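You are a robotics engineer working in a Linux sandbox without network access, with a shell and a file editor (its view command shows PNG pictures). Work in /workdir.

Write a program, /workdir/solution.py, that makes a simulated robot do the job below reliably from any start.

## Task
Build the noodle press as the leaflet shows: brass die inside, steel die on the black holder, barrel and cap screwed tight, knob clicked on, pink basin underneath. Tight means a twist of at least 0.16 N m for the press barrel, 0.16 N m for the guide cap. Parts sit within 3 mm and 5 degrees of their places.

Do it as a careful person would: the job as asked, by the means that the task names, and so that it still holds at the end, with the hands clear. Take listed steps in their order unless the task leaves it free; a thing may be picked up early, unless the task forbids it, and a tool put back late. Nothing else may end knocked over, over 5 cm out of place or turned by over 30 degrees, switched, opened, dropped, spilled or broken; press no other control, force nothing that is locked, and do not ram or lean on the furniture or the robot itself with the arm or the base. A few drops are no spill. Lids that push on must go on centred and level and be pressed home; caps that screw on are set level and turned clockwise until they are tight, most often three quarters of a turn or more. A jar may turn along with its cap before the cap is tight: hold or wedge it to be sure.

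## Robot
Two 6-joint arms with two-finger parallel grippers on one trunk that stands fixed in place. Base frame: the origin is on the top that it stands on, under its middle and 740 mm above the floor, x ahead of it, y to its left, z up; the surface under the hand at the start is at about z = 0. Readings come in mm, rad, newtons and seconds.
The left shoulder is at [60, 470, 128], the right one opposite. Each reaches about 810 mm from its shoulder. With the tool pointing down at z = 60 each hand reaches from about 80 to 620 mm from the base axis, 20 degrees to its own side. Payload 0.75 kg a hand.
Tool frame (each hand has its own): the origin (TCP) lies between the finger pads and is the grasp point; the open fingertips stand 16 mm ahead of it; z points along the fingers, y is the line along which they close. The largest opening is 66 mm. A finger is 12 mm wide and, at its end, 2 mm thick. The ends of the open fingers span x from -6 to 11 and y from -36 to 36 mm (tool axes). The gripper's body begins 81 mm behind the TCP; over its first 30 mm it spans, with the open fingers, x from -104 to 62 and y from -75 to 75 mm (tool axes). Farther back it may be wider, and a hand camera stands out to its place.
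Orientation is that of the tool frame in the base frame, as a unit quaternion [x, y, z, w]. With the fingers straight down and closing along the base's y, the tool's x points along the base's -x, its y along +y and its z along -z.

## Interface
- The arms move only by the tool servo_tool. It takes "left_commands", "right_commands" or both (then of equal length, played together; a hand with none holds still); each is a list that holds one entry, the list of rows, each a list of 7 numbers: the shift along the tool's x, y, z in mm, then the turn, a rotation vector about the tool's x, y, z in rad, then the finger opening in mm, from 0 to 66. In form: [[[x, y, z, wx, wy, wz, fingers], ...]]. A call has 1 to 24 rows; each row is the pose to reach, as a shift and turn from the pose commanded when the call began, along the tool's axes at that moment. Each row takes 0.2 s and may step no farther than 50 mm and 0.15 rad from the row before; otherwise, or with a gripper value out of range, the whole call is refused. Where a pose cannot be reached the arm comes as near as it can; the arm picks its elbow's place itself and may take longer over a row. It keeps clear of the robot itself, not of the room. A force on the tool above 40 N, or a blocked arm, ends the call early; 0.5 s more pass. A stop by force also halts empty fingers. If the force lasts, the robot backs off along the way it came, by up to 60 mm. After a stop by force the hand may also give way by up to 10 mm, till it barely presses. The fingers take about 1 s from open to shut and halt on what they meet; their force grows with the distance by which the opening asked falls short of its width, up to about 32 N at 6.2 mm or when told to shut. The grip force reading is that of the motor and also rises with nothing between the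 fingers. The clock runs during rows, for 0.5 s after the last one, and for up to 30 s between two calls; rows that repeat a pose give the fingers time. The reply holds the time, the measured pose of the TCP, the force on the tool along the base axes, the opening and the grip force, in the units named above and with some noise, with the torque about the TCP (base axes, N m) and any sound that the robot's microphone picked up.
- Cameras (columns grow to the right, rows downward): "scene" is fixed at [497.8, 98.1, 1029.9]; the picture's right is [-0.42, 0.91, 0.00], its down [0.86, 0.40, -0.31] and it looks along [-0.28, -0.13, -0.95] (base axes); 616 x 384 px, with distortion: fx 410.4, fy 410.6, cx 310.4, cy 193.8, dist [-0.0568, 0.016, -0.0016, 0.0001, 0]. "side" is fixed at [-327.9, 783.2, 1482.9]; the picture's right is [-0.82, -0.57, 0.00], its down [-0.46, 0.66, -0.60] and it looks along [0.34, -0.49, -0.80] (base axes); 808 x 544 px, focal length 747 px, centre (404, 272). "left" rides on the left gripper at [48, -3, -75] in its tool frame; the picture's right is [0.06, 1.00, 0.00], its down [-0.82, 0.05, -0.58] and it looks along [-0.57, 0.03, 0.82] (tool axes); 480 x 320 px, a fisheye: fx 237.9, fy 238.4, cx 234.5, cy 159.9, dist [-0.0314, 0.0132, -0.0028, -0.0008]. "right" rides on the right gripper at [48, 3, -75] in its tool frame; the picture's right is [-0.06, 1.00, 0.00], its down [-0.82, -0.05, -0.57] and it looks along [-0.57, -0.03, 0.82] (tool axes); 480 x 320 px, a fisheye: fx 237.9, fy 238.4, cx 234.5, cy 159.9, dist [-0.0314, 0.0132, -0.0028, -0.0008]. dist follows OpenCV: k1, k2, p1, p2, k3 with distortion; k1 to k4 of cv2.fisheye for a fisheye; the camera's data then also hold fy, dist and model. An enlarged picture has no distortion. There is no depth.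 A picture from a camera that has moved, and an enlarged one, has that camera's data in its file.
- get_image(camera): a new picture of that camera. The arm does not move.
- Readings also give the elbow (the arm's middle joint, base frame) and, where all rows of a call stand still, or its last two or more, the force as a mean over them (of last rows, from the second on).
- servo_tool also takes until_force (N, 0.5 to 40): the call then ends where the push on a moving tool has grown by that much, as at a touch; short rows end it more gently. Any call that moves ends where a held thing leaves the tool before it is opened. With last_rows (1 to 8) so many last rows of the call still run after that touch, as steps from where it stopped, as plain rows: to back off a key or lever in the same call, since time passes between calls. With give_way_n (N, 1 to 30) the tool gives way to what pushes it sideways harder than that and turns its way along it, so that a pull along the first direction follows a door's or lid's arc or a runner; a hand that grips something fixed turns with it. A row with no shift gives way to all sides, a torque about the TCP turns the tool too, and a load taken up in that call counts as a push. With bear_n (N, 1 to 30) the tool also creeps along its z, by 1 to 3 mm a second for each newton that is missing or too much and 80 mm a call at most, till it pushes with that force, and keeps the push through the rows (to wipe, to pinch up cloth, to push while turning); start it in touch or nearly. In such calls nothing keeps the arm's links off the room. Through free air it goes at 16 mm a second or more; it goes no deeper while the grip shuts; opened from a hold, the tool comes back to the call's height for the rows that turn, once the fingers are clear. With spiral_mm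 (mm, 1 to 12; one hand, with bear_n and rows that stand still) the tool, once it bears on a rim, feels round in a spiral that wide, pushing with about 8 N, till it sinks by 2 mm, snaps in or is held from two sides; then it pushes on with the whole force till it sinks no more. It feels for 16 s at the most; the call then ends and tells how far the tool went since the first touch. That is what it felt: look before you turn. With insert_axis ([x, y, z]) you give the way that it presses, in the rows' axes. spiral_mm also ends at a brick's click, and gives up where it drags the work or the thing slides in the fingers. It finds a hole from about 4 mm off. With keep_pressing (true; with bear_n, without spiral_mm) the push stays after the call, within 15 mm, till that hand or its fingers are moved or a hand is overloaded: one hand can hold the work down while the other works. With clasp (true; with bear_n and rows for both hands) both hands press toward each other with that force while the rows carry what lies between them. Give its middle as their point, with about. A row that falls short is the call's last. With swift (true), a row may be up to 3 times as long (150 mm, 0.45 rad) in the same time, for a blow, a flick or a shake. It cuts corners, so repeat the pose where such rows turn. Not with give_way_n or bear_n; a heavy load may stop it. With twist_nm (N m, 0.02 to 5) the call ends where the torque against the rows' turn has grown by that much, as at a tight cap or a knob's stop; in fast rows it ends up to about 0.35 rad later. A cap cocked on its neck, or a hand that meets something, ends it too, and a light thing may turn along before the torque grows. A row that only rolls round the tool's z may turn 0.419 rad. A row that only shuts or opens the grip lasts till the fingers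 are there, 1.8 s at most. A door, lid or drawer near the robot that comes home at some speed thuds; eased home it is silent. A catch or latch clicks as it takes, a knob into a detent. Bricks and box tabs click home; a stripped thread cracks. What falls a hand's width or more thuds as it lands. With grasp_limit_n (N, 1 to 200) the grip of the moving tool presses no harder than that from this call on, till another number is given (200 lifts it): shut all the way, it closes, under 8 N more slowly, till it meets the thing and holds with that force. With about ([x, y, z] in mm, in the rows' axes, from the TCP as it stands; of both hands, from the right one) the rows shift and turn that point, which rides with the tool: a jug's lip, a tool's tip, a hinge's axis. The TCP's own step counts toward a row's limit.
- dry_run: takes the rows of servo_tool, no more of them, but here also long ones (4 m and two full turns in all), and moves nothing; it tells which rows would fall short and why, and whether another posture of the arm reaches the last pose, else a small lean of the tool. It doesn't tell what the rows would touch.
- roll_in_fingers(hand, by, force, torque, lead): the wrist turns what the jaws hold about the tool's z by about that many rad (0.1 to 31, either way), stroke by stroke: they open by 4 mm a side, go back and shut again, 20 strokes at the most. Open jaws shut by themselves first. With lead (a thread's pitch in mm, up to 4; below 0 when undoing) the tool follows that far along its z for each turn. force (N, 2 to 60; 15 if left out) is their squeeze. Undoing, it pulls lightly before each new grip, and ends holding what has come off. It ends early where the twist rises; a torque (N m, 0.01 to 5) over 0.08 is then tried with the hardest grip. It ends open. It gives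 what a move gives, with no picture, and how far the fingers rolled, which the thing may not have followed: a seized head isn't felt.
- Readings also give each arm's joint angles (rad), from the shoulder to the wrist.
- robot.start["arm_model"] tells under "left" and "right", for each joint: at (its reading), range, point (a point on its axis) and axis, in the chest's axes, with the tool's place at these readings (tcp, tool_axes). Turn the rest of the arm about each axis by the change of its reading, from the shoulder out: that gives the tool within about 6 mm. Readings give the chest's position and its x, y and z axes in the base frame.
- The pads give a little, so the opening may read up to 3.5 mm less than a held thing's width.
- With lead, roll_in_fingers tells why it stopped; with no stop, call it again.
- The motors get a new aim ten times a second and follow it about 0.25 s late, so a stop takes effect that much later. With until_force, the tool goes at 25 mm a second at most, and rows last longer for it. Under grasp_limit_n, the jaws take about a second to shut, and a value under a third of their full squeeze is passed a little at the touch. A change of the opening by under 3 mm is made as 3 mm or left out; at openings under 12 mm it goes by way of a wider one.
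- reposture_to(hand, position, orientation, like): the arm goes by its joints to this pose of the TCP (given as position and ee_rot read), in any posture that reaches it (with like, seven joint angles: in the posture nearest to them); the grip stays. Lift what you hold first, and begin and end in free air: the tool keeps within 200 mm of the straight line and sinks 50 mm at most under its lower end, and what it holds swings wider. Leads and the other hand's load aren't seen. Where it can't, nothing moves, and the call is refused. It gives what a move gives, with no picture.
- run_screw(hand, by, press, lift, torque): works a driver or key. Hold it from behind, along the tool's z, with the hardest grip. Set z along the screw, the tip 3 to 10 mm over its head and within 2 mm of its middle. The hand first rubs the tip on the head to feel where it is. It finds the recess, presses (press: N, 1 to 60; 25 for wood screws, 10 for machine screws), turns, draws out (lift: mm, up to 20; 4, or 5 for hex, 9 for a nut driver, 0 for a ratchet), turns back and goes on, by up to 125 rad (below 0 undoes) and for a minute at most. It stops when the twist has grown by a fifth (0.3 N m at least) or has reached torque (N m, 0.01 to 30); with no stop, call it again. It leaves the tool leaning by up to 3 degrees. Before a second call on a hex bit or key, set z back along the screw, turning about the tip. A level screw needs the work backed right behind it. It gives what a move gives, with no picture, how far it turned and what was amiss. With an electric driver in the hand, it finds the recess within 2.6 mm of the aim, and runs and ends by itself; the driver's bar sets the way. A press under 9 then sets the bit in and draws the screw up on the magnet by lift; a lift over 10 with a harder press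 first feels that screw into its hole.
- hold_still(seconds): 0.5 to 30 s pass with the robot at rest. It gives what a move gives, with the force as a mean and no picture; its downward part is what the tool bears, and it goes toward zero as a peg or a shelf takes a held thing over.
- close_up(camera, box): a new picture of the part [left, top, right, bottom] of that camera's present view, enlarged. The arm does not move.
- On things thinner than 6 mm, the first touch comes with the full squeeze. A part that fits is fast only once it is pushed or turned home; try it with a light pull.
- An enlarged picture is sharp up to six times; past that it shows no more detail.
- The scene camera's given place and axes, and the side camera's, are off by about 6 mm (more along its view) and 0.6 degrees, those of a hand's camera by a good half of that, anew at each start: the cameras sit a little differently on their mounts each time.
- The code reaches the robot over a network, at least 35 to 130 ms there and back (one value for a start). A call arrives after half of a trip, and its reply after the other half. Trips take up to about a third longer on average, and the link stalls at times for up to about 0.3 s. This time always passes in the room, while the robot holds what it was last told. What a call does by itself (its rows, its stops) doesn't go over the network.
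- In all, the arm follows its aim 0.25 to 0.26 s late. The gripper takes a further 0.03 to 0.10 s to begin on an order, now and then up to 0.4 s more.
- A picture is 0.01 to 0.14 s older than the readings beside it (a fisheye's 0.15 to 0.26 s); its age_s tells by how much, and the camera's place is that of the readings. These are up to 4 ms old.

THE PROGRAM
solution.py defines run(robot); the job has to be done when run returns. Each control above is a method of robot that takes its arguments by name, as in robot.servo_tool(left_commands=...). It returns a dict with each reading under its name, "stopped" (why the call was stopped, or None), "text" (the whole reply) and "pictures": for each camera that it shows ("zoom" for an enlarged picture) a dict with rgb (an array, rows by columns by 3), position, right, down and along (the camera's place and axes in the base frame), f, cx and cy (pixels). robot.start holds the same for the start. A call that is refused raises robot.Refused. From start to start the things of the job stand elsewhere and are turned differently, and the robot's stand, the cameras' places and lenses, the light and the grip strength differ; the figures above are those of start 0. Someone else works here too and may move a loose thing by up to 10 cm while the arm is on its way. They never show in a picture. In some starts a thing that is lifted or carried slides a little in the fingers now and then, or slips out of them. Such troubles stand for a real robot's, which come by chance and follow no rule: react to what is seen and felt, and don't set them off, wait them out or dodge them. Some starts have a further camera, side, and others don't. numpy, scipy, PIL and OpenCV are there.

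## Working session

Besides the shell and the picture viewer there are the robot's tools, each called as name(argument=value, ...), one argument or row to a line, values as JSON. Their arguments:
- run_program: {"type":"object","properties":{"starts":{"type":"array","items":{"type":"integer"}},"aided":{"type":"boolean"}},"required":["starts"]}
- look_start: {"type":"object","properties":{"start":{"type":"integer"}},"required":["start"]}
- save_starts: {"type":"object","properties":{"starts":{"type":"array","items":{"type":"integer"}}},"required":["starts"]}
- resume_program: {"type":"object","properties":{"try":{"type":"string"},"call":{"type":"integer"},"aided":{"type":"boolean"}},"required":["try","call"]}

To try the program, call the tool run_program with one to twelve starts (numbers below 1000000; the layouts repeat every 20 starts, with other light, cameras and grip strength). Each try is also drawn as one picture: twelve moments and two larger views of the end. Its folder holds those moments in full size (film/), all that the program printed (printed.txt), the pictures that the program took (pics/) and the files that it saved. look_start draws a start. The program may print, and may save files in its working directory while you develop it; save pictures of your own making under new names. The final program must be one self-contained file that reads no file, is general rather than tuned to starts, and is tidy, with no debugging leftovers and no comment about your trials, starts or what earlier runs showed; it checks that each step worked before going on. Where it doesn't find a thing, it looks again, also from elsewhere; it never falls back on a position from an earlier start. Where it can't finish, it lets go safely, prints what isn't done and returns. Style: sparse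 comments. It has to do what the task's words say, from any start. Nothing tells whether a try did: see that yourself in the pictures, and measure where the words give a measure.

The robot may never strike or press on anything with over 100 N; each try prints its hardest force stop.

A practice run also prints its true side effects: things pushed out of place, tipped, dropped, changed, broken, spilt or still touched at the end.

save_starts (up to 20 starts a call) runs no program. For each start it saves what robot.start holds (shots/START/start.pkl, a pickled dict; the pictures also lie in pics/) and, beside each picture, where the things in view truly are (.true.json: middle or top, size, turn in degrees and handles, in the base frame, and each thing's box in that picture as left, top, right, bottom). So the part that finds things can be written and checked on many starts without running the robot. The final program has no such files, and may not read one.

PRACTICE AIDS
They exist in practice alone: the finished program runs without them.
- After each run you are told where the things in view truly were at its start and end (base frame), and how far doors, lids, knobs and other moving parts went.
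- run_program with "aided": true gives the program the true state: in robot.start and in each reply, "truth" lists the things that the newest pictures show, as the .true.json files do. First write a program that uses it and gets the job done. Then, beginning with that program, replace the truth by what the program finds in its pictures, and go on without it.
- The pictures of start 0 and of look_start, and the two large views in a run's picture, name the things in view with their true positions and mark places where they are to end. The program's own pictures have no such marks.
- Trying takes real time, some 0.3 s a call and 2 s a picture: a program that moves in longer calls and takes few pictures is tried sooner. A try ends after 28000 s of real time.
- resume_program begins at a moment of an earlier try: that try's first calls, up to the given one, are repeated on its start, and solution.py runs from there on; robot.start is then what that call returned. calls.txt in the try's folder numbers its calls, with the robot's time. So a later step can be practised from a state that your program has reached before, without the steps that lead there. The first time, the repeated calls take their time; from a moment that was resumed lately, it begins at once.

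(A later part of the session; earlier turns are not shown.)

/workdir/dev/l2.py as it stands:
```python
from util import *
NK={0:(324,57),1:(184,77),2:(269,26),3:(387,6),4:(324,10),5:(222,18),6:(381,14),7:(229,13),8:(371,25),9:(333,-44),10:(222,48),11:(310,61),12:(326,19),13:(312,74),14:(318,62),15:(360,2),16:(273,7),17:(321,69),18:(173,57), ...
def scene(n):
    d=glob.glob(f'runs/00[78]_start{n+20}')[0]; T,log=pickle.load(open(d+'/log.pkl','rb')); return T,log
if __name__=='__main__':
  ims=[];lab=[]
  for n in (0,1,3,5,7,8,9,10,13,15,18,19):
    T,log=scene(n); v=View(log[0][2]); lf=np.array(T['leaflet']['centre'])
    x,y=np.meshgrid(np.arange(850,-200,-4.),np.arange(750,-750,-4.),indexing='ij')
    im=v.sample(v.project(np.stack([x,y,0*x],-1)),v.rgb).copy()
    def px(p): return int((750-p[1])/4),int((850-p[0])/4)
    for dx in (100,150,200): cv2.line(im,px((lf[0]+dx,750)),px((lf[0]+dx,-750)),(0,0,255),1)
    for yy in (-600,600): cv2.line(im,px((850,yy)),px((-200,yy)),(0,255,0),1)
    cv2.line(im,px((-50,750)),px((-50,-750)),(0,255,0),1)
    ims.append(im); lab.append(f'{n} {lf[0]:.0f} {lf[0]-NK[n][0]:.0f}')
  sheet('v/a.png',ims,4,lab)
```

```bash
cd /workdir && cat src/d_arm.py
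```

```text
# ---------------------------------------------------------------- arms

DOWN, TIP = np.diag([-1.0, 1, -1]), np.array([4, 0, 16.0])
LOW = np.array([-0.95, -1.75, 0.5, -2.95, 0.25, -2.95])
HIGH = np.array([1.315, 1.18, 3.0, 2.95, 2.15, 2.95])
# Each joint's dead band (rad): unloaded, and for each N m that it bears; its sag under the arm and under a load.
FRICTION, BINDING = np.array([4.7, 2.6, 3.5, 3.2, 2.6, 5.6]) / 1000, np.array([0, 1.12, 1.12, 1, 1, 0]) / 1000
SAG, GIVE = np.array([0, 2.3, 2.1, 6, 6, 0]) / 1000, np.array([0, 6, 6, 20, 20, 20]) / 1000


def attitude(yaw, lean=0.0, side=0.0):
    """Fingers down, leaning toward the heading yaw; the camera looks that way too."""
    return rot(yaw * Z) @ rot(-lean * Y) @ rot(side * X) @ DOWN


def spin(axis, a):
    return Rotation.from_rotvec(np.multiply.outer(np.ravel(a), axis)).as_matrix().reshape(np.shape(a) + (3, 3))


def forward(q):
    """The tool's poses and the elbow's places, from the shoulder."""
    upper = spin(Z, q[..., 0]) @ spin(Y, q[..., 1])
    fore = upper @ spin(Y, q[..., 2])
    elbow = upper @ [59.55, 0, 300]
    T = np.tile(np.eye(4), q.shape[:-1] + (1, 1))
    T[..., :3, :3] = fore @ spin(Z, q[..., 3]) @ spin(Y, q[..., 4]) @ spin(Z, q[..., 5])
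    T[..., :3, 3] = elbow + 300 * fore[..., 2] + 199.7 * T[..., :3, 2]
    return T, elbow


def backward(T):
    """The joint angles; out of reach the elbow comes out straight."""
    x, y, z = np.moveaxis(T[..., :3, 3] - 199.7 * T[..., :3, 2], -1, 0)
    upper, kink = np.hypot(59.55, 300), np.arctan2(59.55, 300)
    bend = np.arccos(np.clip((x * x + y * y + z * z - upper ** 2 - 300 ** 2) / (600 * upper), -1, 1))
    waist = np.arctan2(y, x)
    shoulder = np.arctan2(np.hypot(x, y), z) - np.arctan2(300 * np.sin(bend), upper + 300 * np.cos(bend)) - kink
    M = np.swapaxes(spin(Z, waist) @ spin(Y, shoulder + bend + kink), -1, -2) @ T[..., :3, :3]
    return np.stack([waist, shoulder, bend + kink, np.arctan2(M[..., 1, 2], M[..., 0, 2]),
                     np.arccos(np.clip(M[..., 2, 2], -1, 1)), np.arctan2(M[..., 2, 1], -M[..., 2, 0])], -1)


def between(A, B, n):
    d, w = B[:3, 3] - A[:3, 3], rotvec(B @ inv(A))
    return np.array([frame(A[:3, 3] + k * d, rot(k * w) @ A[:3, :3]) for k in np.arange(1, n + 1) / n])


def gap(A, B):
    return np.linalg.norm(B[:3, 3] - A[:3, 3]), np.linalg.norm(rotvec(B @ inv(A)))


def hand_balls(width):
    """Balls (x, y, z, radius) that cover the hand."""
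    balls = []
    for z in (16, 8, 0, -10, -22, -36, -50, -64):
        k = 16 - z
        balls += [(x, s * (width / 2 + y), z, 1 + k / 14) for s in (1, -1) for x in (-1.2 - 0.36 * k, 4, 9.6 + 0.2 * k) for y in (0.1 * k, 2 + 0.44 * k)]
    balls += [(x, y, z, 20) for x in (-18, 18) for y in np.linspace(-62, 62, 6) for z in (-92, -112)]
    balls += [(x, y, z, 20) for x in (-50, -76, -102) for y in (-15, 15) for z in (-110, -135)]
    balls += [(52, 0, -79, 18), (45, 0, -105, 22)] + [(0, 0, z, 42) for z in (-140, -170, -200)]
    return np.array(balls)


class Arm:
    """Poses and joint angles are the true ones, as the camera has calibrated them, unless named motor."""

    def __init__(self, robot, side):
        self.robot, self.side = robot, side
        self.shoulder = np.array([60, 470 if side == "left" else -470, 128.0])
        self.errors, self.trim, self.sightings, self.base_doubt = np.zeros(21), np.eye(4), [], 15
        self.read(robot.start)
        self.aim, self.opening, self.held, self.holding = self.motor_pose, 66.0, None, None
        self.usual = self.motor
        self.park = backward(frame((240, -0.04 * self.shoulder[1], 172), DOWN))
        self.bias, self.adrift = np.zeros(6), True
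        camera = camera_frame(robot.start["pictures"][side])
        self.given_mount = frame((48, -2.9 * np.sign(self.shoulder[1]), -74.6), (inv(self.motor_pose) @ camera)[:3, :3])
        self.camera_shift = (camera - self.motor_pose @ self.given_mount)[:3, 3]
        self.before, self.snags = None, []
        self.mount, self.knows_fingers, self.heard_snap = self.given_mount, False, False

    def read(self, reply):
        self.reply, self.width = reply, reply[self.side + "_gripper_width"]
        self.motor_pose = frame(reply[self.side + "_position"], Rotation.from_quat(reply[self.side + "_ee_rot"]).as_matrix())
        self.motor = backward(shifted(self.motor_pose, -self.shoulder))

    def corrected(self, motor, errors):
        return motor + errors[:6] + errors[6:12] * (motor - self.usual)

    def motor_for(self, q):
        return (q - self.errors[:6] + self.errors[6:12] * self.usual) / (1 + self.errors[6:12])

    def room(self, q):
        """How far a posture keeps from the joints' limits."""
        motor = self.motor_for(q) * [-np.sign(self.shoulder[1]), 1, 1, 1, 1, 1]
        return np.minimum(motor - LOW, HIGH - motor).min(-1)

    def wariness(self, q):
        """How near each posture comes to those in which something went wrong."""
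        return sum(np.maximum(0, 1 - np.abs(q - snag).max(-1) / 0.4) for snag in self.snags) + np.zeros(q.shape[:-1])

    def base(self):
        return self.trim @ frame(self.shoulder + self.errors[12:15])

    def flange(self):
        return frame(self.errors[15:18], rot(self.errors[18:]))

    def pose_at(self, q):
        return self.base() @ forward(q)[0] @ self.flange()

    def joints_for(self, T):
        return backward(inv(self.base()) @ T @ inv(self.flange()))

    @property
    def joints(self):
        return self.corrected(self.motor, self.errors)

    @property
    def pose(self):
        return self.pose_at(self.joints)

    @property
    def foot(self):
        """Where the held part's foot is."""
        return carry(self.pose, self.holding[:3, 3])

    @property
    def twist(self):
        """The torque with which the hand turns clockwise, seen from above."""
        return self.reply[self.side + "_moment"][2]

    @property
    def parked(self):
        return np.abs(self.joints - self.park).max() < 0.15

    def bearing(self, P):
        return np.arctan2(*(P - self.shoulder)[1::-1])

    def solid(self):
        T, elbow = forward(self.joints)
        wrist = carry(T, -199.7 * Z)
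        centres = carry(self.base(), np.vstack([np.linspace(0 * Z, elbow, 6), np.linspace(elbow, wrist, 7), np.linspace(wrist, T[:3, 3], 4)]))
        radii = np.r_[np.full(13, 60), 70, 125, 100, 50]
        return lambda P: (np.linalg.norm(P[..., None, :] - centres, axis=-1) - radii).min(-1)

    # --- seeing

    def view(self, pic):
        motor = backward(shifted(camera_frame(pic) @ inv(self.given_mount), -self.shoulder - self.camera_shift))
        tool = self.pose_at(self.corrected(motor, self.errors))
        view = View(pic, tool @ self.mount, tool, Fingers(self.width).shape(tool))
        view.camera = self
        self.motor = view.motor = motor
        return view

    def look(self):
        return self.view(self.robot.get_image(camera=self.side)["pictures"][self.side])

    def zoom(self, view, P, radius):
        return self.view(close_up(self.robot, self.side, view, P, np.clip(radius * view.scale(P), 40, 158) * np.ones(2)))

    def find_fingers(self, pic):
        """Measures where the camera sits on the hand."""
        view, fingers = View(pic, self.given_mount), Fingers(self.width)
        T = slide(view, fingers, ORIGIN, (), 8)[0]
        T, share, _ = fit([view], fingers, T, [4, 4, 5, 0.004, 0.004, 0.004], [6, 5, 3, 2, 1, 0.5], prior=ORIGIN)
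        note("fingers", self.side, share, T[:3, 3])
        if share > 0.8:
            self.mount, self.knows_fingers = inv(T) @ self.given_mount, True

    def calibrate(self, view, seen, stand):
        """Fits the arm's errors to all views of the stand so far; what is left of the last is trimmed off."""
        doubt = np.linalg.inv(seen.information + np.diag(np.repeat([30, 0.1], 3) ** -2.0))
        weight = np.linalg.cholesky(np.linalg.inv(doubt + np.diag(np.repeat([0.4, 0.002], 3) ** 2))).T
        self.sightings.append((view.motor, inv(seen.pose) @ view.T, weight))
        left = self.refit(stand)
        local = np.diag(np.repeat([2, 0.003], 3) ** 2)
        x = -local @ np.linalg.solve(local + doubt, left)
        self.trim = shifted(turned(ORIGIN, x[3:], carry(stand, Stand.middle)), x[:3])

    def refit(self, stand):
        motors, cameras, weights = map(np.array, zip(*self.sightings))
        cameras = stand @ cameras
        spread = np.repeat([0.04, 0.008, self.base_doubt, 0.8, 0.004], [6, 6, 3, 3, 3])
        spread[14] = 1.5

        def misses(x):
            e = x * spread
            T = frame(self.shoulder + e[12:15]) @ forward(self.corrected(motors, e))[0] @ frame(e[15:18], rot(e[18:])) @ self.mount
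            turn = Rotation.from_matrix(T[:, :3, :3] @ np.swapaxes(cameras[:, :3, :3], 1, 2)).as_rotvec()
            return np.hstack([(T - cameras)[:, :3, 3] + np.cross(turn, carry(stand, Stand.middle) - cameras[:, :3, 3]), turn])

        def misfit(x):
            return np.r_[(weights @ misses(x)[..., None]).ravel(), x]

        x = self.errors / spread
        for step in range(4):
            r = misfit(x)
            J = np.stack([(misfit(x + 1e-4 * e) - r) / 1e-4 for e in np.eye(len(x))], 1)
            w = 1 / (1 + (r / 4) ** 2) if step and len(motors) > 4 else np.ones(len(r))
            x = x - np.linalg.solve((J.T * w) @ J, (J.T * w) @ r)
        self.errors, self.trim = x * spread, np.eye(4)
        return misses(x)[-1]

    # --- moving

    def band(self, motor):
        """The middle and the half-width of the commands that leave the joints at rest."""
        T, elbow = forward(motor[..., None, :] + np.eye(7, 6) * 1e-4)
        own = elbow[..., 2] + 1.5 * T[..., 2, 3] - 210 * T[..., 2, 2]
        load = self.held.mass * (T[..., 2, :] @ self.holding @ np.r_[self.held.middle, 1]) if self.held else 0 * own
        own, load = (98.1 * (height[..., 6:] - height[..., :6]) for height in (own, load))
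        return motor + self.bias - SAG * own - GIVE * load, FRICTION + BINDING * np.abs(own + load)

    def motor_poses(self, motor):
        return frame(self.shoulder) @ forward(np.array(motor))[0]

    def rezero(self):
        """Sets the commanded pose outright: rows are relative to it, and it isn't told."""
        aim = self.motor_poses(self.band(self.motor)[0])
        try:
            self.read(self.robot.reposture_to(hand=self.side, position=aim[:3, 3].tolist(), like=self.reply[self.side + "_joint angles"],
                                              orientation=Rotation.from_matrix(aim[:3, :3]).as_quat().tolist()))
        except self.robot.Refused:
            return
        self.aim, self.adrift = self.motor_pose if self.reply["stopped"] else aim, False

    def send(self, aims, opening=None, **options):
        """Plays motor poses as rows. Returns why the call was stopped, or None."""
        self.opening = self.opening if opening is None else float(opening)
        far, angle = gap(self.aim, aims[0])
        aims = [*between(self.aim, aims[0], int(max(far / 45, angle / 0.14)) + 1), *aims[1:]][:24]
        rows = [[*map(float, D[:3, 3]), *map(float, rotvec(D)), self.opening] for D in inv(self.aim) @ np.array(aims)]
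        before = self.motor_pose
        try:
            self.read(self.robot.servo_tool(**{self.side + "_commands": [rows]}, **options))
        except self.robot.Refused as refusal:
            raise Trouble(f"a move was refused: {refusal}") from refusal
        text = self.reply["text"]
        stopped = self.reply["stopped"] or ("out of reach" if "out of reach" in text else None)
        self.heard_snap |= "snap" in text or "click" in text
        if stopped:
            self.aim, self.adrift = self.motor_pose, True
        elif "bear_n" in options:
            self.aim, self.adrift = shifted(self.aim, (self.motor_pose - before)[:3, 3]), True
        else:
            self.aim = aims[-1]
        if self.held and self.opening == 0 and ("left the tool" in text or self.width < self.held.across - 7):
            part, self.held = self.held, None
            part.last = carry(self.pose @ self.holding, part.middle)
            raise Trouble(f"the {part.name} slipped out of the fingers")
        return stopped

    def follow(self, path, rest=True, **options):
        """Follows joint angles row by row, leading each joint by its friction."""
        if self.adrift:
            self.rezero()
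        motors = self.motor_for(np.array(path))
        middles, halves = self.band(motors)
        push, pushes = np.zeros(6), []
        for step in np.diff([self.motor, *motors], axis=0):
            push = np.clip(push + step / 0.0015, -1, 1)
            pushes.append(push)
        aims = list(middles + halves * pushes)
        aims = list(self.motor_poses(aims + [aims[-1], aims[-1], middles[-1]] if rest else aims))
        while aims:
            stopped = self.send(aims[:22], **options)
            if stopped:
                return stopped
            aims = aims[22:]

    def paced(self, corners, step=30):
        """Rows along straight lines in joint space, with a soft start and end."""
        dense = np.vstack([np.linspace(a, b, 40) for a, b in zip(corners, corners[1:])])
        T = forward(dense)[0]
        turn = Rotation.from_matrix(T[1:, :3, :3] @ np.swapaxes(T[:-1, :3, :3], 1, 2)).magnitude()
        cost = np.max([np.linalg.norm(np.diff(T[:, :3, 3], axis=0), axis=1) / step, turn / 0.105,
                       np.abs(np.diff(dense, axis=0)).max(1) / 0.14], axis=0)
        s = np.r_[0, np.cumsum(cost + 1e-9)]
        n = int(s[-1]) + 3
        speed = np.minimum(1, np.minimum(np.arange(n) + 1, n - np.arange(n)) / 2.5)
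        at = np.cumsum(speed) / speed.sum() * s[-1]
        return np.stack([np.interp(at, s, column) for column in dense.T], 1)

    def straight(self, T, step=12, **options):
        far, angle = gap(self.pose, T)
        path = self.joints_for(between(self.pose, T, int(max(far / step, angle / 0.07)) + 1))
        if self.room(path).min() < -0.12 or np.abs(np.diff([self.joints, *path], axis=0)).max() > 0.6:
            raise Trouble(f"the {self.side} arm can't reach that far")
        return self.follow(path, **options)

    def move(self, T, step=12):
        stopped = self.straight(T, step)
        if stopped:
            raise Trouble(f"the {self.side} arm was stopped: {stopped}")

    def bear(self, force, rows, **options):
        """Creeps down till the hand pushes with a force."""
        return self.send([self.aim] * rows, bear_n=force, insert_axis=[*map(float, -self.pose[2, :3])], **options)

    def settle(self, T, point, across, height, tries=8):
        """Steps up to a pose till a point of the tool's frame is in its place. The wrist takes the last steps."""
        for _ in range(tries):
            miss, angle = carry(T, point) - carry(self.pose, point), gap(self.pose, T)[1]
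            aside = np.hypot(*miss[:2])
            if aside < across and abs(miss[2]) < height and angle < 0.025:
                break
            if aside < 2.2 and abs(miss[2]) < height and angle < 0.016:
                J = ((self.pose_at(self.joints + 1e-4 * np.eye(6)[3:5]) - self.pose) @ np.r_[point, 1])[:, :2] / 1e-4
                step = np.linalg.solve(J @ J.T + 900 * np.eye(2), J @ miss[:2])
                goal = self.joints + np.r_[0, 0, 0, step, 0]
                stopped = self.follow([goal])
            else:
                goal = self.joints_for(T)
                stopped = self.straight(T)
            self.bias = np.clip(self.bias + 0.4 * (goal - self.joints), -0.006, 0.006)
            if stopped:
                raise Trouble(f"the {self.side} arm was stopped: {stopped}")

    def grip(self, opening, **options):
        self.send([self.aim] * 2, opening, **options)

    def clearances(self, q, solids, balls):
        """How far each of the hand's balls, and eight along the forearm, stay from the solids at each posture."""
        T, elbow = forward(q)
        P = carry(self.flange(), balls[:, :3]) @ np.swapaxes(T[..., :3, :3], -1, -2) + T[..., None, :3, 3]
        k = np.linspace(0, 1, 9)[1:, None]
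        wrist = T[..., :3, 3] - 199.7 * T[..., :3, 2]
        P = np.concatenate([P, elbow[..., None, :] * k + wrist[..., None, :] * (1 - k)], -2)
        return distance(solids, carry(self.base(), P)) - np.r_[balls[:, 3], np.full(8, 42)]

    def clearance(self, q, solids):
        balls = hand_balls(max(self.width, self.opening))
        if self.held:
            load = self.held.balls()
            balls = np.vstack([balls, np.c_[carry(self.holding, load[:, :3]), load[:, 3]]])
        return self.clearances(q, solids, balls).min(-1)

    def raised(self, q, height):
        T = shifted(self.pose_at(q), height * Z)
        wrist = carry(T, -199.7 * Z) - self.shoulder
        inward = max(0, np.hypot(*wrist[:2]) - np.sqrt(max(590 ** 2 - wrist[2] ** 2, 0)))
        return self.joints_for(shifted(T, -inward * unit(wrist * [1, 1, 0])))

    def route(self, goal, solids):
        """The shortest way by joints, lifted at either end as need be, that keeps well clear."""
        start, ways = self.joints, []
        for a, b in [(0, 0), *((a, b) for a in (0, 50, 120, 200, 300) for b in (0, 50, 120, 200, 300) if a or b)]:
            corners = [start, self.raised(start, a), self.raised(goal, b), goal]
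            if self.room(np.array(corners[1:3])).min() > min(self.room(start), 0) - 0.02:
                ways.append(self.paced(corners))
        ends = self.clearance(np.array([start, goal]), solids)
        best = None
        for way in sorted(ways, key=len):
            P = self.pose_at(np.array([start, *way]))[:, :3, 3]
            wanted = np.minimum(25, np.minimum(ends[0] + 0.3 * np.linalg.norm(P - P[0], axis=1), ends[1] + 0.3 * np.linalg.norm(P - P[-1], axis=1)))
            lack = (wanted[1:] - self.clearance(way, solids)).max()
            if best is None or lack < best[0]:
                best = lack, way
            if lack < 2:
                break
        if best is None or best[0] > 14:
            raise Trouble(f"the {self.side} arm has no clear way")
        return best[1]

    def go(self, goal, solids):
        way = self.route(goal, solids)
        self.trim, self.bias = np.eye(4), np.zeros(6)
        stopped = self.follow(way)
        if stopped:
            raise Trouble(f"the {self.side} arm was stopped: {stopped}")

    def retreat(self, solids):
        """Draws the empty hand back by the way that gains the most room."""
        inward = unit((self.shoulder - self.pose[:3, 3]) * [1, 1, 0])
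        shifts = [far * unit(lift * Z + draw * inward - self.pose[:3, 2]) for far in (25, 50) for lift in (0, 1) for draw in (0, 0.4, 1)]
        ways = [self.joints_for(between(self.pose, shifted(self.pose, d), 5)) for d in shifts]
        ways = [way for way in ways if self.room(way).min() > min(0, self.room(self.joints)) - 0.02]
        if ways:
            self.follow(max(ways, key=lambda way: np.minimum(self.clearance(way, solids), 25).sum()))

    def viewpoints(self, P, far, solids, leans=(0, 0.25, 0.5), sides=(0,)):
        """Clear postures from which the camera sees a point, just below the fingertips."""
        R = np.array([attitude(self.bearing(P) + a, b, c) for a in np.arange(-2.4, 2.5, 0.3) for b in leans for c in sides])
        T = np.tile(np.eye(4), (len(R), 1, 1))
        T[:, :3, :3], T[:, :3, 3] = R, P - R @ (self.mount[:3, 3] + far * np.array([-0.33, 0, 0.944]))
        q = self.joints_for(T)
        q = q[(self.room(q) > 0.03) & (self.wariness(q) < 0.5)]
        return q[self.clearance(q, solids) > 20] if len(q) else q
```

```bash
cd /workdir && cat src/a_geom.py src/c_models.py src/c_parts.py
```

```text
"""Builds the rice noodle press: basin, two dies, barrel, plunger, cap and knob. Units: mm, rad, N."""
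from contextlib import suppress
from itertools import chain
from typing import NamedTuple

import cv2
import numpy as np
from scipy.ndimage import gaussian_filter1d
from scipy.spatial.distance import cdist
from scipy.spatial.transform import Rotation

X, Y, Z = np.eye(3)
DEG = np.pi / 180


class Trouble(Exception):
    """A step did not go as planned."""


# ---------------------------------------------------------------- geometry

def unit(v):
    return v / (np.linalg.norm(v, axis=-1, keepdims=True) + 1e-12)


def rot(v):
    return cv2.Rodrigues(np.asarray(v, float))[0]


def rotvec(R):
    return Rotation.from_matrix(R[:3, :3]).as_rotvec()


def frame(p=(0, 0, 0), R=np.eye(3)):
    T = np.eye(4)
    T[:3, :3], T[:3, 3] = R, p
    return T


def inv(T):
    return frame(-T[:3, :3].T @ T[:3, 3], T[:3, :3].T)


def carry(T, P):
    return np.asarray(P, float) @ T[:3, :3].T + T[:3, 3]


def shifted(T, d):
    return frame(d) @ T


def turned(T, w, about):
    R = rot(w)
    return frame(about - R @ about, R) @ T


def swing(a, b):
    """The shortest rotation vector from direction a to direction b."""
    n = np.cross(a, b)
    return unit(n) * np.arctan2(np.linalg.norm(n), np.dot(a, b))


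def tilt(T):
    return np.arccos(np.clip(T[2, 2], -1, 1))


def wrap(a):
    return (a + np.pi) % (2 * np.pi) - np.pi


def heading(a):
    return np.array([np.cos(a), np.sin(a), 0])


# Solids are functions that give the signed distance of points.

def cylinder(T, r, z0, z1):
    Ti = inv(T)

    def distance(P):
        Q = carry(Ti, P)
        a = np.hypot(Q[..., 0], Q[..., 1]) - r
        b = np.maximum(z0 - Q[..., 2], Q[..., 2] - z1)
        return np.hypot(np.maximum(a, 0), np.maximum(b, 0)) + np.minimum(np.maximum(a, b), 0)
    return distance


def turned_solid(T, profile):
    """A convex profile, (r, z) from top to bottom, turned about z."""
    Ti, profile = inv(T), np.array(profile, float)
    normals = unit(np.diff(profile, axis=0)[:, ::-1] * [-1, 1])
    offsets = (normals * profile[:-1]).sum(1)

    def distance(P):
        Q = carry(Ti, P)
        r, z = np.hypot(Q[..., 0], Q[..., 1]), Q[..., 2]
        return np.max([profile[-1, 1] - z, z - profile[0, 1], *(a * r + b * z - c for (a, b), c in zip(normals, offsets))], axis=0)
    return distance


def box(T, low, high):
    Ti, low, high = inv(T), np.array(low), np.array(high)

    def distance(P):
        Q = carry(Ti, P)
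        d = np.moveaxis(np.maximum(low - Q, Q - high), -1, 0).copy()
        return np.sqrt((np.maximum(d, 0) ** 2).sum(0)) + np.minimum(d.max(0), 0)
    return distance


def convex(T, faces):
    """Faces are pairs of a point and an outward normal."""
    Ti = inv(T)
    N = unit(np.array([n for _, n in faces], float))
    D = (N * np.array([p for p, _ in faces])).sum(1)
    N, D = N @ Ti[:3, :3], D - N @ Ti[:3, 3]
    return lambda P: np.max([P @ n - d for n, d in zip(N, D)], axis=0)


def distance(solids, P):
    d = np.full(np.shape(P)[:-1], 1e3)
    for solid in solids:
        d = np.minimum(d, solid(P))
    return d


def hidden(solids, P, eye, margin):
    if not len(P):
        return np.zeros(0, bool)
    middle, width = P.mean(0), np.linalg.norm(P - P.mean(0), axis=1).max() + 12
    ray = np.linspace(middle, eye, int(np.linalg.norm(eye - middle) / 20) + 2)
    solids = [solid for solid in solids if solid(ray).min() < width]
    way = eye - P
    steps = np.minimum(1.5 + 400 * np.linspace(0, 1, 56) ** 1.8, np.linalg.norm(way, axis=1, keepdims=True) - 15)
    return distance(solids, P[:, None] + unit(way)[:, None] * steps[..., None]).min(1) < margin
# ---------------------------------------------------------------- models

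ORIGIN = np.eye(4)
NECK, HOLDER, PITCH = np.array([0, 0, 93.0]), np.array([35, -108, 18.0]), 2.0


class Stand:
    """The origin lies on the table, under the neck. Parts that are screwed tight count as its own."""
    middle = np.array([10, -20, 40.0])

    def __init__(self):
        self.fixed = []

    def edges(self, eye):
        parts = []
        for (x0, x1, y0, y1), tone in (((-99.8, 119.7, -139.6, 84.8), -RED - WARM), ((-65, -45, -130, -70), BRIGHT)):
            for a, b, out in (((x0, y0), (x0, y1), -X), ((x1, y0), (x1, y1), X), ((x0, y0), (x1, y0), -Y), ((x0, y1), (x1, y1), Y)):
                E = line((*a, 4), (*b, 4), out, tone, 8)
                parts.append(E if tone is BRIGHT else E[~facing(E, eye)])
        disc = lathe([(36.7, 84), (36.7, 75.7)], eye, tone=RED, step=3.5)
        neck = ring((0, 0, 93), 20.9, -RED, 40)
        parts += [disc[disc[:, 0] < 24], neck[~facing(neck, eye)],
                  lathe([(20.7, 18), (20.7, 4)], eye, tone=-BRIGHT, centre=HOLDER * [1, 1, 0], step=4)]
        arm = [line((105.2, -33.5, 84), (105.2, 33.5, 84), X, RED)]
        for s in (1, -1):
            arm += [line((82, 33.5 * s, 84), (30, 22 * s, 84), (-0.2, s, 0), RED, 5), line((82, 33.5 * s, 84), (105, 33.5 * s, 84), s * Y, RED, 5)]
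        for part in self.fixed:
            parts.append(part.edges(eye - part.tight * Z)[::2] + np.eye(12)[2] * part.tight)
        return np.vstack(parts + [E[~facing(E, eye)] for E in arm])

    def solids(self, T):
        return [box(T, (-100, -140, 0), (120, 85, 4)), box(T, (79, -34, 0), (105.3, 34, 84)),
                convex(T, [((0, 0, 84), Z), ((0, 0, 75.7), -Z), ((0, 0, 0), -X), ((82, 0, 0), X),
                           ((30, 22, 0), (-0.223, 1, 0)), ((30, -22, 0), (-0.223, -1, 0))]),
                cylinder(T, 36.7, 75.7, 84), cylinder(T, 21, 84, 93), cylinder(T @ frame(HOLDER), 20.8, -14, 0),
                cylinder(T @ frame((42, 47.5, 0)), 4.5, 0, 19), cylinder(T @ frame((42, -47.5, 0)), 4.5, 0, 19),
                *(solid for part in self.fixed for solid in part.solids(T @ frame(part.tight * Z)))]

    def keep_free(self, T):
        """The room in which the basin is brought in."""
        return box(T, (-110, -150, 0), (130, 150, 200))


class Leaflet:
    """The origin lies on the table, under its middle. It faces -x and stands before a wall."""
    middle = np.array([-60, 0, 50.0])

    def edges(self, eye):
        return np.vstack([line((-94, -210, 1), (-94, 210, 1), -X, -WARM, 10),
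                          *(line((-94, 210 * s, 2), (-10, 210 * s, 146), s * Y, -WARM, 6) for s in (1, -1))])

    def solids(self, T, half=214):
        return [convex(T, [((-99, 0, 0), (-265, 0, 152)), ((100, 0, 0), (265, 0, 30)), ((0, 0, 270), Z), ((0, half, 0), Y), ((0, -half, 0), -Y)]),
                convex(frame(T[:3, 3]), [((100, 0, 0), -X)])]


class Fingers:
    """In the tool's frame."""
    middle = np.zeros(3)

    def __init__(self, width):
        self.half = width / 2

    def edges(self, eye):
        lines = (((0, 0, 16), (8, 0, 16), Z), ((-2.05, 0.26, 14), (-23.33, 6.2, -45), -X), ((8.86, 3, 14), (15.7, 17.9, -20), X))
        return np.vstack([line((a + self.half * Y) * [1, s, 1], (b + self.half * Y) * [1, s, 1], out, -BRIGHT, 1.2)
                          for a, b, out in lines for s in (1, -1)])

    def solids(self, T):
        return []

    def shape(self, T):
        return [box(T, (-110, -80, -150), (30, 80, -62)),
                *(convex(T, [((0, 0, 16.5), Z), ((0, 0, -85), -Z), ((-1.7, 0, 16), (-1, 0, 0.36)), ((10, 0, 16), (1, 0, 0.2)),
                             ((0, s * self.half, 16), (0, -s, -0.08)), ((0, s * (self.half + 2.5), 16), (0, s, 0.46))]) for s in (1, -1))]


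def robot_solids():
    return [cylinder(ORIGIN, 48, -5, 115), cylinder(ORIGIN, 24, 0, 1000),
            *(cylinder(frame((60, y, 0)), 100, -5, 165) for y in (470, -470)),
            *(box(frame((60, y, 0)), (-185, -45, -5), (0, 45, 75)) for y in (470, -470))]


def table(P):
    return P[..., 2]


# ---------------------------------------------------------------- parts

class Part:
    """A turned part: z runs along its axis from the middle of its foot.

    pieces: convex profiles with their creases. patch: height, inner and outer radius of its colour.
    tilts: how it may rest on the table. across: its width at the height hold, where the tool's
    point pad takes it, leaning by steepest at most when setting it on. seat: its foot in the stand's frame. gates: heights over the seat where
    it has to pass a tight place. play, slack: how far aside and how high it may seem when seated."""
    holes, hole, tone, tight, fast = (), 0, ANY, None, True
    play, slack = 4.0, 2.5
    best_lean, steepest, lean_cost = 10, 60, 1 / 30

    def __init__(self):
        self.profile = np.vstack([profile for profile, _ in self.pieces])
        self.radius, self.height = self.profile.max(0)
        self.middle, self.size = self.height / 2 * Z, max(1.2 * self.radius, 0.6 * self.height)
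        self.opening, self.anchor = min(66, self.across + 24), self.middle
        self.purchase = self.height - self.hold + TIP[2] - self.pad[2]
        self.pose, self.last, self.mounted, self.elusive, self.turns = None, None, False, False, 0.0

    @property
    def done(self):
        return self.mounted and self.fast

    def fills(self, width):
        return -5 < width - self.across < 4

    def outline(self, eye):
        return np.vstack([lathe(profile, eye, creases, self.tone) for profile, creases in self.pieces])

    def marks(self, eye):
        return self.bores(self.height) if eye[2] > self.height else []

    def bores(self, z):
        return [ring(p + z * Z, self.hole, ANY, int(6 + self.hole * (2 + self.hole))) for p in self.holes]

    def edges(self, eye):
        grazing = abs(unit(eye - self.middle)[2]) < 0.25
        return np.vstack([self.outline(eye), *([] if grazing else self.marks(eye))])

    def solids(self, T):
        return [turned_solid(T, profile) for profile, _ in self.pieces]

    def balls(self, n=12):
        """Small balls (x, y, z, radius) along the part's rims."""
        return np.array([[*(r - 2) * heading(a)[:2], np.clip(z, 2, self.height - 2), 2] for profile, _ in self.pieces
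                         for r, z in (profile[0], max(profile), profile[-1]) for a in np.arange(n) * 2 * np.pi / n])

    def exposed(self, view, T, others):
        """How much of the part a view shows."""
        P = carry(T, self.outline(carry(inv(T), view.eye))[::3, :3])
        return (view.inside(view.project(P)) & ~hidden([*others, *view.fingers], P, view.eye, -2)).mean()

    def lowest(self, T):
        return T[2, 3] + (self.profile[:, 1] * T[2, 2] - self.profile[:, 0] * np.sin(tilt(T))).min()

    def resting(self, place, degrees, yaw=0.0):
        """The pose on the table with its middle over a place."""
        T = frame(place, rot(yaw * Z) @ rot(degrees * DEG * Y)) @ frame(-self.middle)
        return shifted(T, -self.lowest(T) * Z)

    def rested(self, T):
        """The pose without the tilt that the camera's errors give it."""
        off = min((tilt(T) - degrees * DEG for degrees in self.tilts), key=abs)
        return turned(T, off * unit(np.cross(T[:3, 2], Z)), carry(T, self.hold * Z)) if abs(off) < 0.06 else T

    def sits(self, T):
        """Whether a pose, taken from its seat, is that of a seated part."""
        x, y, z = carry(T, self.hold * Z)
        return np.hypot(x, y) < self.play and -7 < z - self.hold < self.slack and tilt(T) < 4 * DEG

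    def locate(self, view, T, spread, reach, others, axes=np.eye(3)):
        prior = T
        plain = Outline(self) if len(self.holes) > 1 else self
        T = slide(view, plain, T, others, reach)[0] if reach else T
        T = fit([view], plain, T, spread, [5, 3, 1.7], others, axes, prior).pose
        marks = self.marks(carry(inv(T), view.eye))
        if len(marks) > 1:
            E = np.vstack(marks)
            rims = np.array([E[:, :3] + d * E[:, 6:9] for d in (-0.5, 0.5)])
            turns = [frame(R=rot(a * Z)) for a in np.arange(0, 60, 2) * DEG]
            turn = max(turns, key=lambda U: contrast(np.subtract(*view.sample(view.project(carry(T @ U, rims)))), ANY).mean())
            T = T @ turn
            prior = prior @ frame(R=rot(rotvec(inv(prior) @ T) * Z))
        return fit([view], self, T, spread, [1.7, 1, 0.6], others, axes, prior)

    def grasp(self, lean, height=None):
        """The tool's pose in the part's frame."""
        R = attitude(0, lean * DEG)
        return frame(((height or self.hold) + 3 * abs(np.sin(lean * DEG))) * Z - R @ self.pad, R)

    def grasps(self):
        """Grasps to set it on with, and how much each is to be avoided: leaning far forward, the camera loses the stand."""
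        leans = range(-self.steepest, self.steepest + 1, 5)
        return [(self.grasp(lean), self.lean_cost * abs(lean - self.best_lean) + (lean > 45)) for lean in leans]

    def other_grasps(self):
        """Grasps to move it or turn it over with, by the fingers' lowest corners."""
        turns = [(attitude(0, lean * DEG), lean) for lean in range(-175, 181, 5)]
        return [(frame(self.shifting[abs(lean) > 90] * Z - R @ (self.pad + 3 * np.sin(2 * lean * DEG) * X), R), 0.3 * (lean < 0)) for R, lean in turns]

    def ways_in(self):
        """Places of the foot, from the seat, that lead to it."""
        return [[(self.gates[0] + 15) * Z, 0 * Z]]

    def ways_out(self, foot):
        """Places that lead clear of the press from a place of the foot; none if it is clear."""
        return [self.ways_in()[0][:1]] if np.hypot(*foot[:2]) < 20 else []


class Outline:
    def __init__(self, part):
        self.edges, self.solids, self.middle = part.outline, part.solids, part.middle


def circle_of(n, r, start=0.0):
    return [r * heading(start + 2 * np.pi * i / n) for i in range(n)]


class Die(Part):
    pieces = ([(20.2, 15), (21, 14.2), (21, 4.6)], ()), ([(13.9, 4.6), (13.9, 1.2), (12.5, 0)], ())
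    patch, tilts, mass = (12, 15, 27), (0, 180, 90), 0.1
    across, hold, shifting, pad, gates = 42, 9, (9.5, 8), np.array([4, 0, 14.0]), (5,)

    def marks(self, eye):
        return super().marks(eye) if eye[2] > 0 else self.bores(0)


class BrassDie(Die):
    name, colour, tone = "brass die", "brass", WARM
    holes, hole = [0 * X, *circle_of(6, 5.5), *circle_of(12, 11, 15 * DEG)], 1.07
    seat = NECK - 5 * Z


class SteelDie(Die):
    name, colour = "steel die", "steel"
    holes, hole = [0 * X, *circle_of(6, 9.1)], 2.6
    seat = HOLDER - 5 * Z


class Barrel(Part):
    name, colour = "barrel", "steel"
    pieces = ([(24.7, 85), (24.7, 18.8)], (0,)), ([(24.7, 18.8), (28.6, 16.9), (28.6, 0)], (0, 1, 2))
    patch, tilts, mass = (32, 18, 55), (93, 0, 180), 0.3
    across, hold, shifting, pad = 50, 50, (45, 40), np.array([2, 0, 4.0])
    best_lean, steepest, lean_cost = 40, 110, 1 / 150
    seat, gates, play, slack = 92 * Z, (11,), 5, 4
    tight, turning, fast = 85.7, 60, False

    def marks(self, eye):
        return [ring(85 * Z, 22.8)] if eye[2] > 85 else [ring(0 * Z, 22)] if eye[2] < 0 else []


class Plunger(Part):
    name, colour = "plunger", "steel"
    pieces = (([(3.6, 125), (5, 123.4), (5, 109)], ()), ([(6, 109), (6, 14.5)], (0,)),
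              ([(20.8, 14.5), (21.3, 14), (21.3, 0.5), (20.8, 0)], ()))
    patch, tilts, mass = (11, 15, 30), (0, 98), 0.2
    across, hold, shifting, pad = 12, 90, (42, 42), np.array([2, 0, 5.0])
    best_lean, steepest, lean_cost = 10, 100, 1 / 60
    seat, gates, play, slack = 103 * Z, (68,), 6, 12

    def __init__(self):
        super().__init__()
        self.anchor = 7 * Z


class Cap(Part):
    name, colour, tone = "cap", "brass", WARM
    pieces = ([(27.9, 21), (29, 18), (29, 2), (28.5, 0)], (0, 3)),
    holes, hole = [0 * X], 6.95
    patch, tilts, mass = (16, 23, 36), (0, 180, 90), 0.15
    across, hold, shifting, pad = 57, 10, (11, 10), np.array([3, 0, 10.0])
    best_lean = 20
    seat, gates, slack = 163 * Z, (65, 8), 3
    tight, turning, fast = 157, 12, False

    def marks(self, eye):
        return super().marks(eye) if eye[2] > 0 else [ring(0 * Z, 25.8)]


class Knob(Part):
    name, colour = "knob", "walnut"
    pieces = (([(14.2, 36), (19.7, 34.5), (22.1, 32.6), (23, 30.3), (23, 21.8), (21.6, 19.3), (13, 14)], ()),
              ([(13, 14), (13, 0)], ()))
    patch, tilts, mass = (27, 17, 32), (0, 180, 90, 65), 0.03
    across, hold, shifting, pad = 46, 26, (26, 24), np.array([3, 0, 8.0])
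    best_lean = 20
    seat, gates, play, slack, fast = 212 * Z, (16,), 4.5, 5, False


class Basin(Part):
    name, colour = "basin", "pink"
    pieces = ([(70, 46.5), (63.5, 25.4), (48.5, 0.5)], (0,)),
    patch, tilts, mass = (35, 55, 80), (0,), 0.06
    across, hold, pad = 3, 35, np.array([3, 0, 5.0])
    seat, gates, play = 4 * Z, (3,), 2.2

    def marks(self, eye):
        inner = ring(46.5 * Z, 67.7, -BRIGHT, 160)
        return [inner[facing(inner, eye)]] if eye[2] > self.height else []

    def locate(self, view, T, spread, reach, others, axes=np.eye(3)):
        """The rim's inner edge is often faint: it only serves to tell the outer one from it."""
        T = super().locate(view, T, spread, reach, others, axes).pose
        return fit([view], Outline(self), T, spread, [0.6], others, axes)

    def grasps(self, leans=range(-30, 41, 10), slants=(17,)):
        """The fingers straddle the wall."""
        turns = [(rot(-slant * DEG * X) @ attitude(yaw, lean * DEG), abs(lean) / 40 + (slant - 17) / 8)
                 for yaw in (0, np.pi) for lean in leans for slant in slants]
        return [(frame((0, 65, self.hold) - R @ self.pad, R), dislike) for R, dislike in turns]

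    def other_grasps(self):
        return self.grasps(range(-65, 66, 5), (17, 23))

    def ways_in(self):
        low = np.array([-16, 0, 10])
        return [[low + 110 * heading(a) + 85 * Z, low + 110 * heading(a), low, 0 * Z] for a in (95 * DEG, 135 * DEG, 180 * DEG)]

    def ways_out(self, foot):
        low = np.array([min(foot[0], -16) if abs(foot[1]) < 20 else foot[0], foot[1], 10])
        outside = [120 * heading(a) + 10 * Z for a in np.arange(100, 251, 15) * DEG]
        return [[low, P, P + 70 * Z] for P in outside] if np.hypot(*foot[:2]) < 115 and foot[2] < 35 else []
```

```bash
cd /workdir && cat dev/p1.py | head -40; cd dev && timeout 550 python p8.py 2>&1 | tail -40
```

```text
# offline planner check on all layouts
from util import *
from l2 import NK
import time
from multiprocessing import Pool
from r1 import NAMES
NK.update({0:(322,62),1:(171,60),2:(267,10),3:(369,11),4:(318,9),5:(220,10),6:(370,10),7:(220,12),8:(369,9),9:(319,-40),10:(217,60),19:(317,10)})
L=pickle.load(open('dev/layouts.pkl','rb'))
def make(n):
    class R: start=pickle.load(open(f'shots/{n}/start.pkl','rb'))
    j=Job(R); j.stand=frame((*NK[n],0)); T=L[n]
    j.backdrop=Leaflet().solids(frame(np.array(T['leaflet']['centre'])*[1,1,0],rot((T['leaflet']['yaw']+90)*DEG*Z)),220)
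    for p in j.parts:
        t=T[NAMES[p.name]]; p.pose=p.resting(t['centre'],t['tilt'],t['yaw']*DEG)
    for a in j.arms: a.motor=a.park.copy()
    return j
def one(n):
    j=make(n); row=[]; t=time.time()
    for p in j.parts:
        holds=j.holds(p); h=j.best_hold(p,p.pose,holds)
        if h:
            c=[x[0] for x in holds if x[1] is h[0] and x[2] is h[1]][0]
            row.append(f"{h[0].side[0]}{180-tilt(h[1])/DEG:3.0f} {j.takes(h[0],p,p.pose,h[1])[1]:.1f}+{c:.1f}")
        else: row.append(f"NONE {len(holds):3d}   ")
        p.pose=j.stand@frame(p.seat); p.mounted=True
        if p.tight:
            try: a,G,f,l,_=j.plan_strokes(p); row.append(f"[{a.side[0]}{180-tilt(G)/DEG:2.0f} {(f-l)/DEG:3.0f}]")
            except Trouble: row.append("[NONE]")
            p.pose=j.stand@frame(p.tight*Z); j.model.fixed.append(p)
    return f"{n:2d} "+" | ".join(row)+f" {time.time()-t:.0f}s"
if __name__=='__main__':
    with Pool(2) as P: print("\n".join(P.map(one,[int(a) for a in sys.argv[1:]] or range(20),1)))
Traceback (most recent call last):
  File "/workdir/dev/p8.py", line 1, in <module>
    from p1 import *
  File "/workdir/dev/p1.py", line 8, in <module>
    L=pickle.load(open('dev/layouts.pkl','rb'))
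                  ~~~~^^^^^^^^^^^^^^^^^^^^^^^^
FileNotFoundError: [Errno 2] No such file or directory: 'dev/layouts.pkl'
```

```bash
cd /workdir && cat dev/build.sh dev/final.sh dev/x12.py dev/hooks.py dev/inject.py dev/x10.py dev/lg.sh
```

```text
#!/bin/sh
# build.sh [extra dev files]: concatenates src into solution.py, with the dev hooks
cd /workdir; (cat src/*.py; echo; echo "def note(*a, **k): pass") > dev/core.py; cat src/*.py "$@" dev/hooks.py > solution.py
#!/bin/sh
# final.sh: src without the dev lines -> solution.py
cd /workdir; cat src/*.py | grep -v -E '^\s*note\(' > solution.py; python -m pyflakes solution.py 2>/dev/null; python -c "import ast;ast.parse(open('solution.py').read())"; grep -n -E "note\(|truth|DEV|NAMES" solution.py; wc -l solution.py

_mount = Job.mount
def _perch(self, arm, part):
    if part.name in PERCH and not getattr(part, "spoilt", False):
        part.spoilt = True
        T = self.stand @ frame(PERCH[part.name])
        tool, cost = self.takes(arm, part, T, inv(arm.holding), spare=0)
        if np.isfinite(cost):
            arm.go(arm.joints_for(shifted(tool, 50 * Z)), self.solids(arm))
            arm.move(shifted(tool, 8 * Z))
            self.release(arm); arm.move(shifted(arm.pose, 50 * Z))
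            part.last, part.pose = carry(T, part.middle) + [0, 30, 100], None
            raise Trouble(f"perched {part.name}")
    _mount(self, arm, part)
Job.mount = _perch
PERCH = {"brass die": (44, -102, 29), "cap": (35, -110, 24), "knob": (88, 0, 85)}

import pickle, time
np.set_printoptions(suppress=True, linewidth=200, precision=2)
NAMES = dict(zip(("basin", "steel die", "brass die", "barrel", "plunger", "cap", "knob"), ("noodle basin", "coarse die", "fine die", "press barrel", "press plunger", "guide cap", "wooden knob")))
DEV = {}
def dev_overlay(view, model, T, others=()):
    E = visible_edges(view, model, T, others); im = view.rgb.copy()
    if len(E):
        sc = view.scale(carry(T, model.middle)); P, uv, n, off, f = seek_edges(view, E, T, max(2, .8 * sc))
        for u, g, ok in zip(uv, off, f): cv2.circle(im, tuple(int(round(x * 8)) for x in u), 8, (0, 255, 0) if ((ok > 0) & (abs(g) < max(.9, .3 * sc))).any() else (0, 80, 255), -1, cv2.LINE_AA, 3)
    return im[::-1, ::-1] if view.tool is not None else im
def note(*a, show=None):
    n = len(DEV["robot"].log) - 1
    if "log" not in DEV: DEV["log"] = open("log.txt", "w"); DEV["k"] = 0
    txt = " ".join(f"{x:.2f}" if isinstance(x, (float, np.floating)) else str(x) for x in a)
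    if show is not None:
        v, m, T, o = show
        DEV.setdefault("fits", []).append(dict(n=n, kind=a[0], name=getattr(m, "name", "stand"), pic={k: x for k, x in v.pic.items() if k != "rgb"}, T=v.T, tool=v.tool, width=getattr(v.camera, "width", 0), pose=T, args=a[1:], held=getattr(getattr(v.camera, "held", None), "name", None), fixed=[p.name for p in getattr(m, "fixed", [])]))
        DEV["k"] += 1; cv2.imwrite(f"o{DEV['k']:04d}.jpg", dev_overlay(*show)[..., ::-1], [1, 80]); txt += f" #{DEV['k']}"
    print(n, txt, file=DEV["log"], flush=True)
def said(r): return " / ".join(l for l in r["text"].split("\n") if not l.startswith(("t:", "left_", "right_", "chest", "left joints", "right joints", "stops so far")))[:300]
def truth(*names):
    for t in DEV["robot"].get_image(camera="scene").get("truth", []):
        if any(n in t["name"] for n in names): note("TRUTH", {k: v for k, v in t.items() if k not in ("size", "box")})
class Recorder:
    def __init__(s, robot):
        s.robot, s.start, s.Refused = robot, robot.start, robot.Refused
        s.log = [("start", {}, s.strip(robot.start))]
    def strip(s, r): return {**r, "pictures": {k: {a: b for a, b in p.items() if a != "rgb"} for k, p in r.get("pictures", {}).items()}}
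    def __getattr__(s, name):
        def call(**kw):
            try: r = getattr(s.robot, name)(**kw)
            except s.Refused as e:
                s.log.append((name, kw, str(e))); raise
            s.log.append((name, kw, s.strip(r)))
            if name == "servo_tool" and said(r).strip(" /"): note("  >>", r["stopped"], said(r))
            return r
        return call
_run = run
def run(robot):
    r = DEV["robot"] = Recorder(robot); t = time.process_time()
    try: _run(r)
    except Exception as e:
        import traceback
        print("CRASH", repr(e)[:300], [f"{f.name}:{f.lineno}" for f in traceback.extract_tb(e.__traceback__)][-5:])
    finally:
        note("END cpu", time.process_time() - t)
        pickle.dump(r.log, open("calls.pkl", "wb")); pickle.dump(DEV.get("fits"), open("fits.pkl", "wb"))

# dev only: opens the fingers in mid-carry to practise recovery
DROPS, _send, _build = {}, Arm.send, Job.build
def _inject_send(self, aims, opening=None, **options):
    part = self.held
    if part and opening is None and self.opening == 0 and part.name in DROPS and not options:
        DROPS[part.name] -= len(aims)
        if DROPS[part.name] < 0:
            k = min(len(aims), max(3, len(aims) + DROPS.pop(part.name)))
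            seq = [*between(self.aim, aims[0], int(max(gap(self.aim, aims[0])[0] / 45, gap(self.aim, aims[0])[1] / 0.14)) + 1), *aims[1:k]][:24]
            rows = [[*map(float, D[:3, 3]), *map(float, rotvec(D)), 0.0] for D in inv(self.aim) @ np.array(seq)]
            for row in rows[-3:]: row[6] = float(min(66, part.across + 8))
            self.read(self.robot.servo_tool(**{self.side + "_commands": [rows]}))
            self.read(self.robot.servo_tool(**{self.side + "_commands": [[[0.0] * 7] * 2]}))
            self.aim, self.adrift, self.held = self.motor_pose, True, None
            part.last = carry(self.pose @ self.holding, part.middle)
            raise Trouble(f"the {part.name} slipped out of the fingers (injected at {part.last.round()})")
    return _send(self, aims, opening, **options)
def _inject_build(self):
    r = np.random.default_rng(int(DEV["robot"].start["pictures"]["scene"]["rgb"].sum()))
    for i in r.choice(7, 3, replace=False):
        DROPS[self.parts[i].name] = int(r.integers(10, 30))
    _build(self)
Arm.send, Job.build = _inject_send, _inject_build

# dev only: drop parts on the way to the press, then find and fetch them again
def _true(part):
    for cam in ("scene", "left", "right"):
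        for t in DEV["robot"].get_image(camera=cam).get("truth", []):
            if t["name"] == NAMES[part.name]: return t
def _drill(self):
    r = np.random.default_rng(int(DEV["robot"].start["pictures"]["scene"]["rgb"].sum()))
    self.survey(); self.find(); DROPS.clear()
    self.complete(self.parts[0])
    pool = list(self.parts[1:])
    if r.random() < 0.6: self.complete(pool.pop(0))
    for part in [pool[i] for i in r.permutation(len(pool))]:
        arm, story = None, []
        for round_ in range(3):
            for attempt in range(5):
                try:
                    self.let_go()
                    if self.missing(): self.find(*(a.look() for a in self.arms if not a.parked))
                    t = _true(part) if round_ else None
                    if t: note("FOUND", part.name, carry(part.pose, part.middle), tilt(part.pose) / DEG, t["centre"], t["tilt"]); story.append(f"e{np.linalg.norm(carry(part.pose, part.middle) - t['centre']):.0f}/{tilt(part.pose) / DEG - t['tilt']:.0f}")
                    arm = self.fetch(part); break
                except Trouble as e:
                    note("TROUBLE", e); story.append(f"{len(DEV['robot'].log)}:" + str(e).replace("the " + part.name, "")[:22]); arm = None
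                    if "not found" in str(e) or "no way to bring" in str(e): break
                    for a in self.arms:
                        if not a.parked and not self.missing(): a.snags.append(a.joints)
            if arm is None:
                story.append("FAIL"); t = _true(part)
                if part.pose is None: part.pose = frame(np.array(t["centre"] if t else [0, 2000, 0])) @ frame(R=rot((t["tilt"] if t else 0) * DEG * Y)) @ frame(-part.middle)
                break
            try:
                if round_ == 2: self.put_down(arm, self.rests(part)); story.append("OK"); break
                tool, way, cost = self.mounts(arm, part, inv(arm.holding), spare=0)
                path = arm.route(arm.joints_for(shifted(tool, way[0])), self.solids(arm))
                DROPS[part.name] = int(r.integers(3, max(4, len(path) - 2)))
                arm.follow(path)
            except Trouble as e:
                DROPS.clear(); DEV["robot"].hold_still(seconds=3); t = _true(part); note("TROUBLE", e, t and t["centre"], t and t["tilt"])
                story.append(f"| {len(DEV['robot'].log)} z{part.last[2] if part.last is not None else 0:.0f}>" + (f"({t['centre'][0] - self.stand[0, 3]:.0f},{t['centre'][1] - self.stand[1, 3]:.0f},{t['centre'][2]:.0f})t{t['tilt']}" if t else "?"))
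        print(part.name, *story)
        for a in self.arms: a.snags.clear()
Job.build = _drill
#!/bin/sh
# lg.sh RUN from to : filtered log between call numbers
grep -v -E "recognise|see stand|fingers (left|right)|errors|None stops so far${4:+|$4}" /workdir/runs/$1/log.txt | awk -v a=${2:-0} -v b=${3:-99999} '$1>=a && $1<=b' | sed -e 's/the commanded pose is now the measured one//g; s/(the readings are from after the stop)//' | cut -c1-${W:-170}
```

```bash
cd /workdir && sh dev/build.sh && timeout 550 python dev/p8.py 2>&1 | tail -40
```

```text
[[ -0.    -1.    -0.01 324.  ]
 [ -0.06  -0.01   1.   223.83]
 [ -1.     0.    -0.06  29.54]
 [  0.     0.     0.     1.  ]]
[('barrel', 'left', array([-0.87,  0.5 ,  0.  ]), array([323.47, 266.25,   6.  ]), np.float64(25.0))] 2.2122113704681396
plunger 0 0 323.0 grasp 0
plunger 98 0 283.0 grasp 0
plunger 98 90 331.0 [('plunger', 'left', array([-0.5 ,  0.87,  0.  ]), array([331.  , 180.  ,  27.69]), np.float64(25.0))] 2
plunger 98 45 299.0 grasp 0
cap 0 0 315.0 grasp 0
cap 180 0 316.0 grasp 0
cap 90 0 334.0 grasp 0
cap 90 90 326.0 [('cap', 'left', array([-0.87,  0.5 ,  0.  ]), array([326. , 180. ,  14.7]), np.float64(50.0))] 2
cap 90 45 328.0 grasp 0
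knob 0 0 331.0 grasp 0
knob 180 0 323.0 grasp 0
knob 90 0 330.0 grasp 0
knob 90 90 330.0 [('knob', 'left', array([-0.87,  0.5 ,  0.  ]), array([330., 180.,  18.]), np.float64(50.0))] 2
knob 90 45 326.0 [('knob', 'left', array([-0.87,  0.5 ,  0.  ]), array([326., 180.,  18.]), np.float64(50.0))] 2
knob 65 0 324.0 grasp 0
knob 65 90 331.0 [('knob', 'left', array([-0.87,  0.5 ,  0.  ]), array([331., 180.,  18.]), np.float64(50.0))] 3
knob 65 45 324.0 [('knob', 'left', array([-0.87,  0.5 ,  0.  ]), array([324., 180.,  18.]), np.float64(50.0))] 3
brass die 0 0 324.0 grasp 0
brass die 180 0 323.0 grasp 0
brass die 90 0 336.0 grasp 0
brass die 90 90 331.0 [('brass die', 'left', array([-0.87,  0.5 ,  0.  ]), array([331. , 180. ,  10.5]), np.float64(50.0))] 3
brass die 90 45 332.0 [('brass die', 'left', array([-0.87,  0.5 ,  0.  ]), array([332. , 180. ,  10.5]), np.float64(50.0))] 2
```

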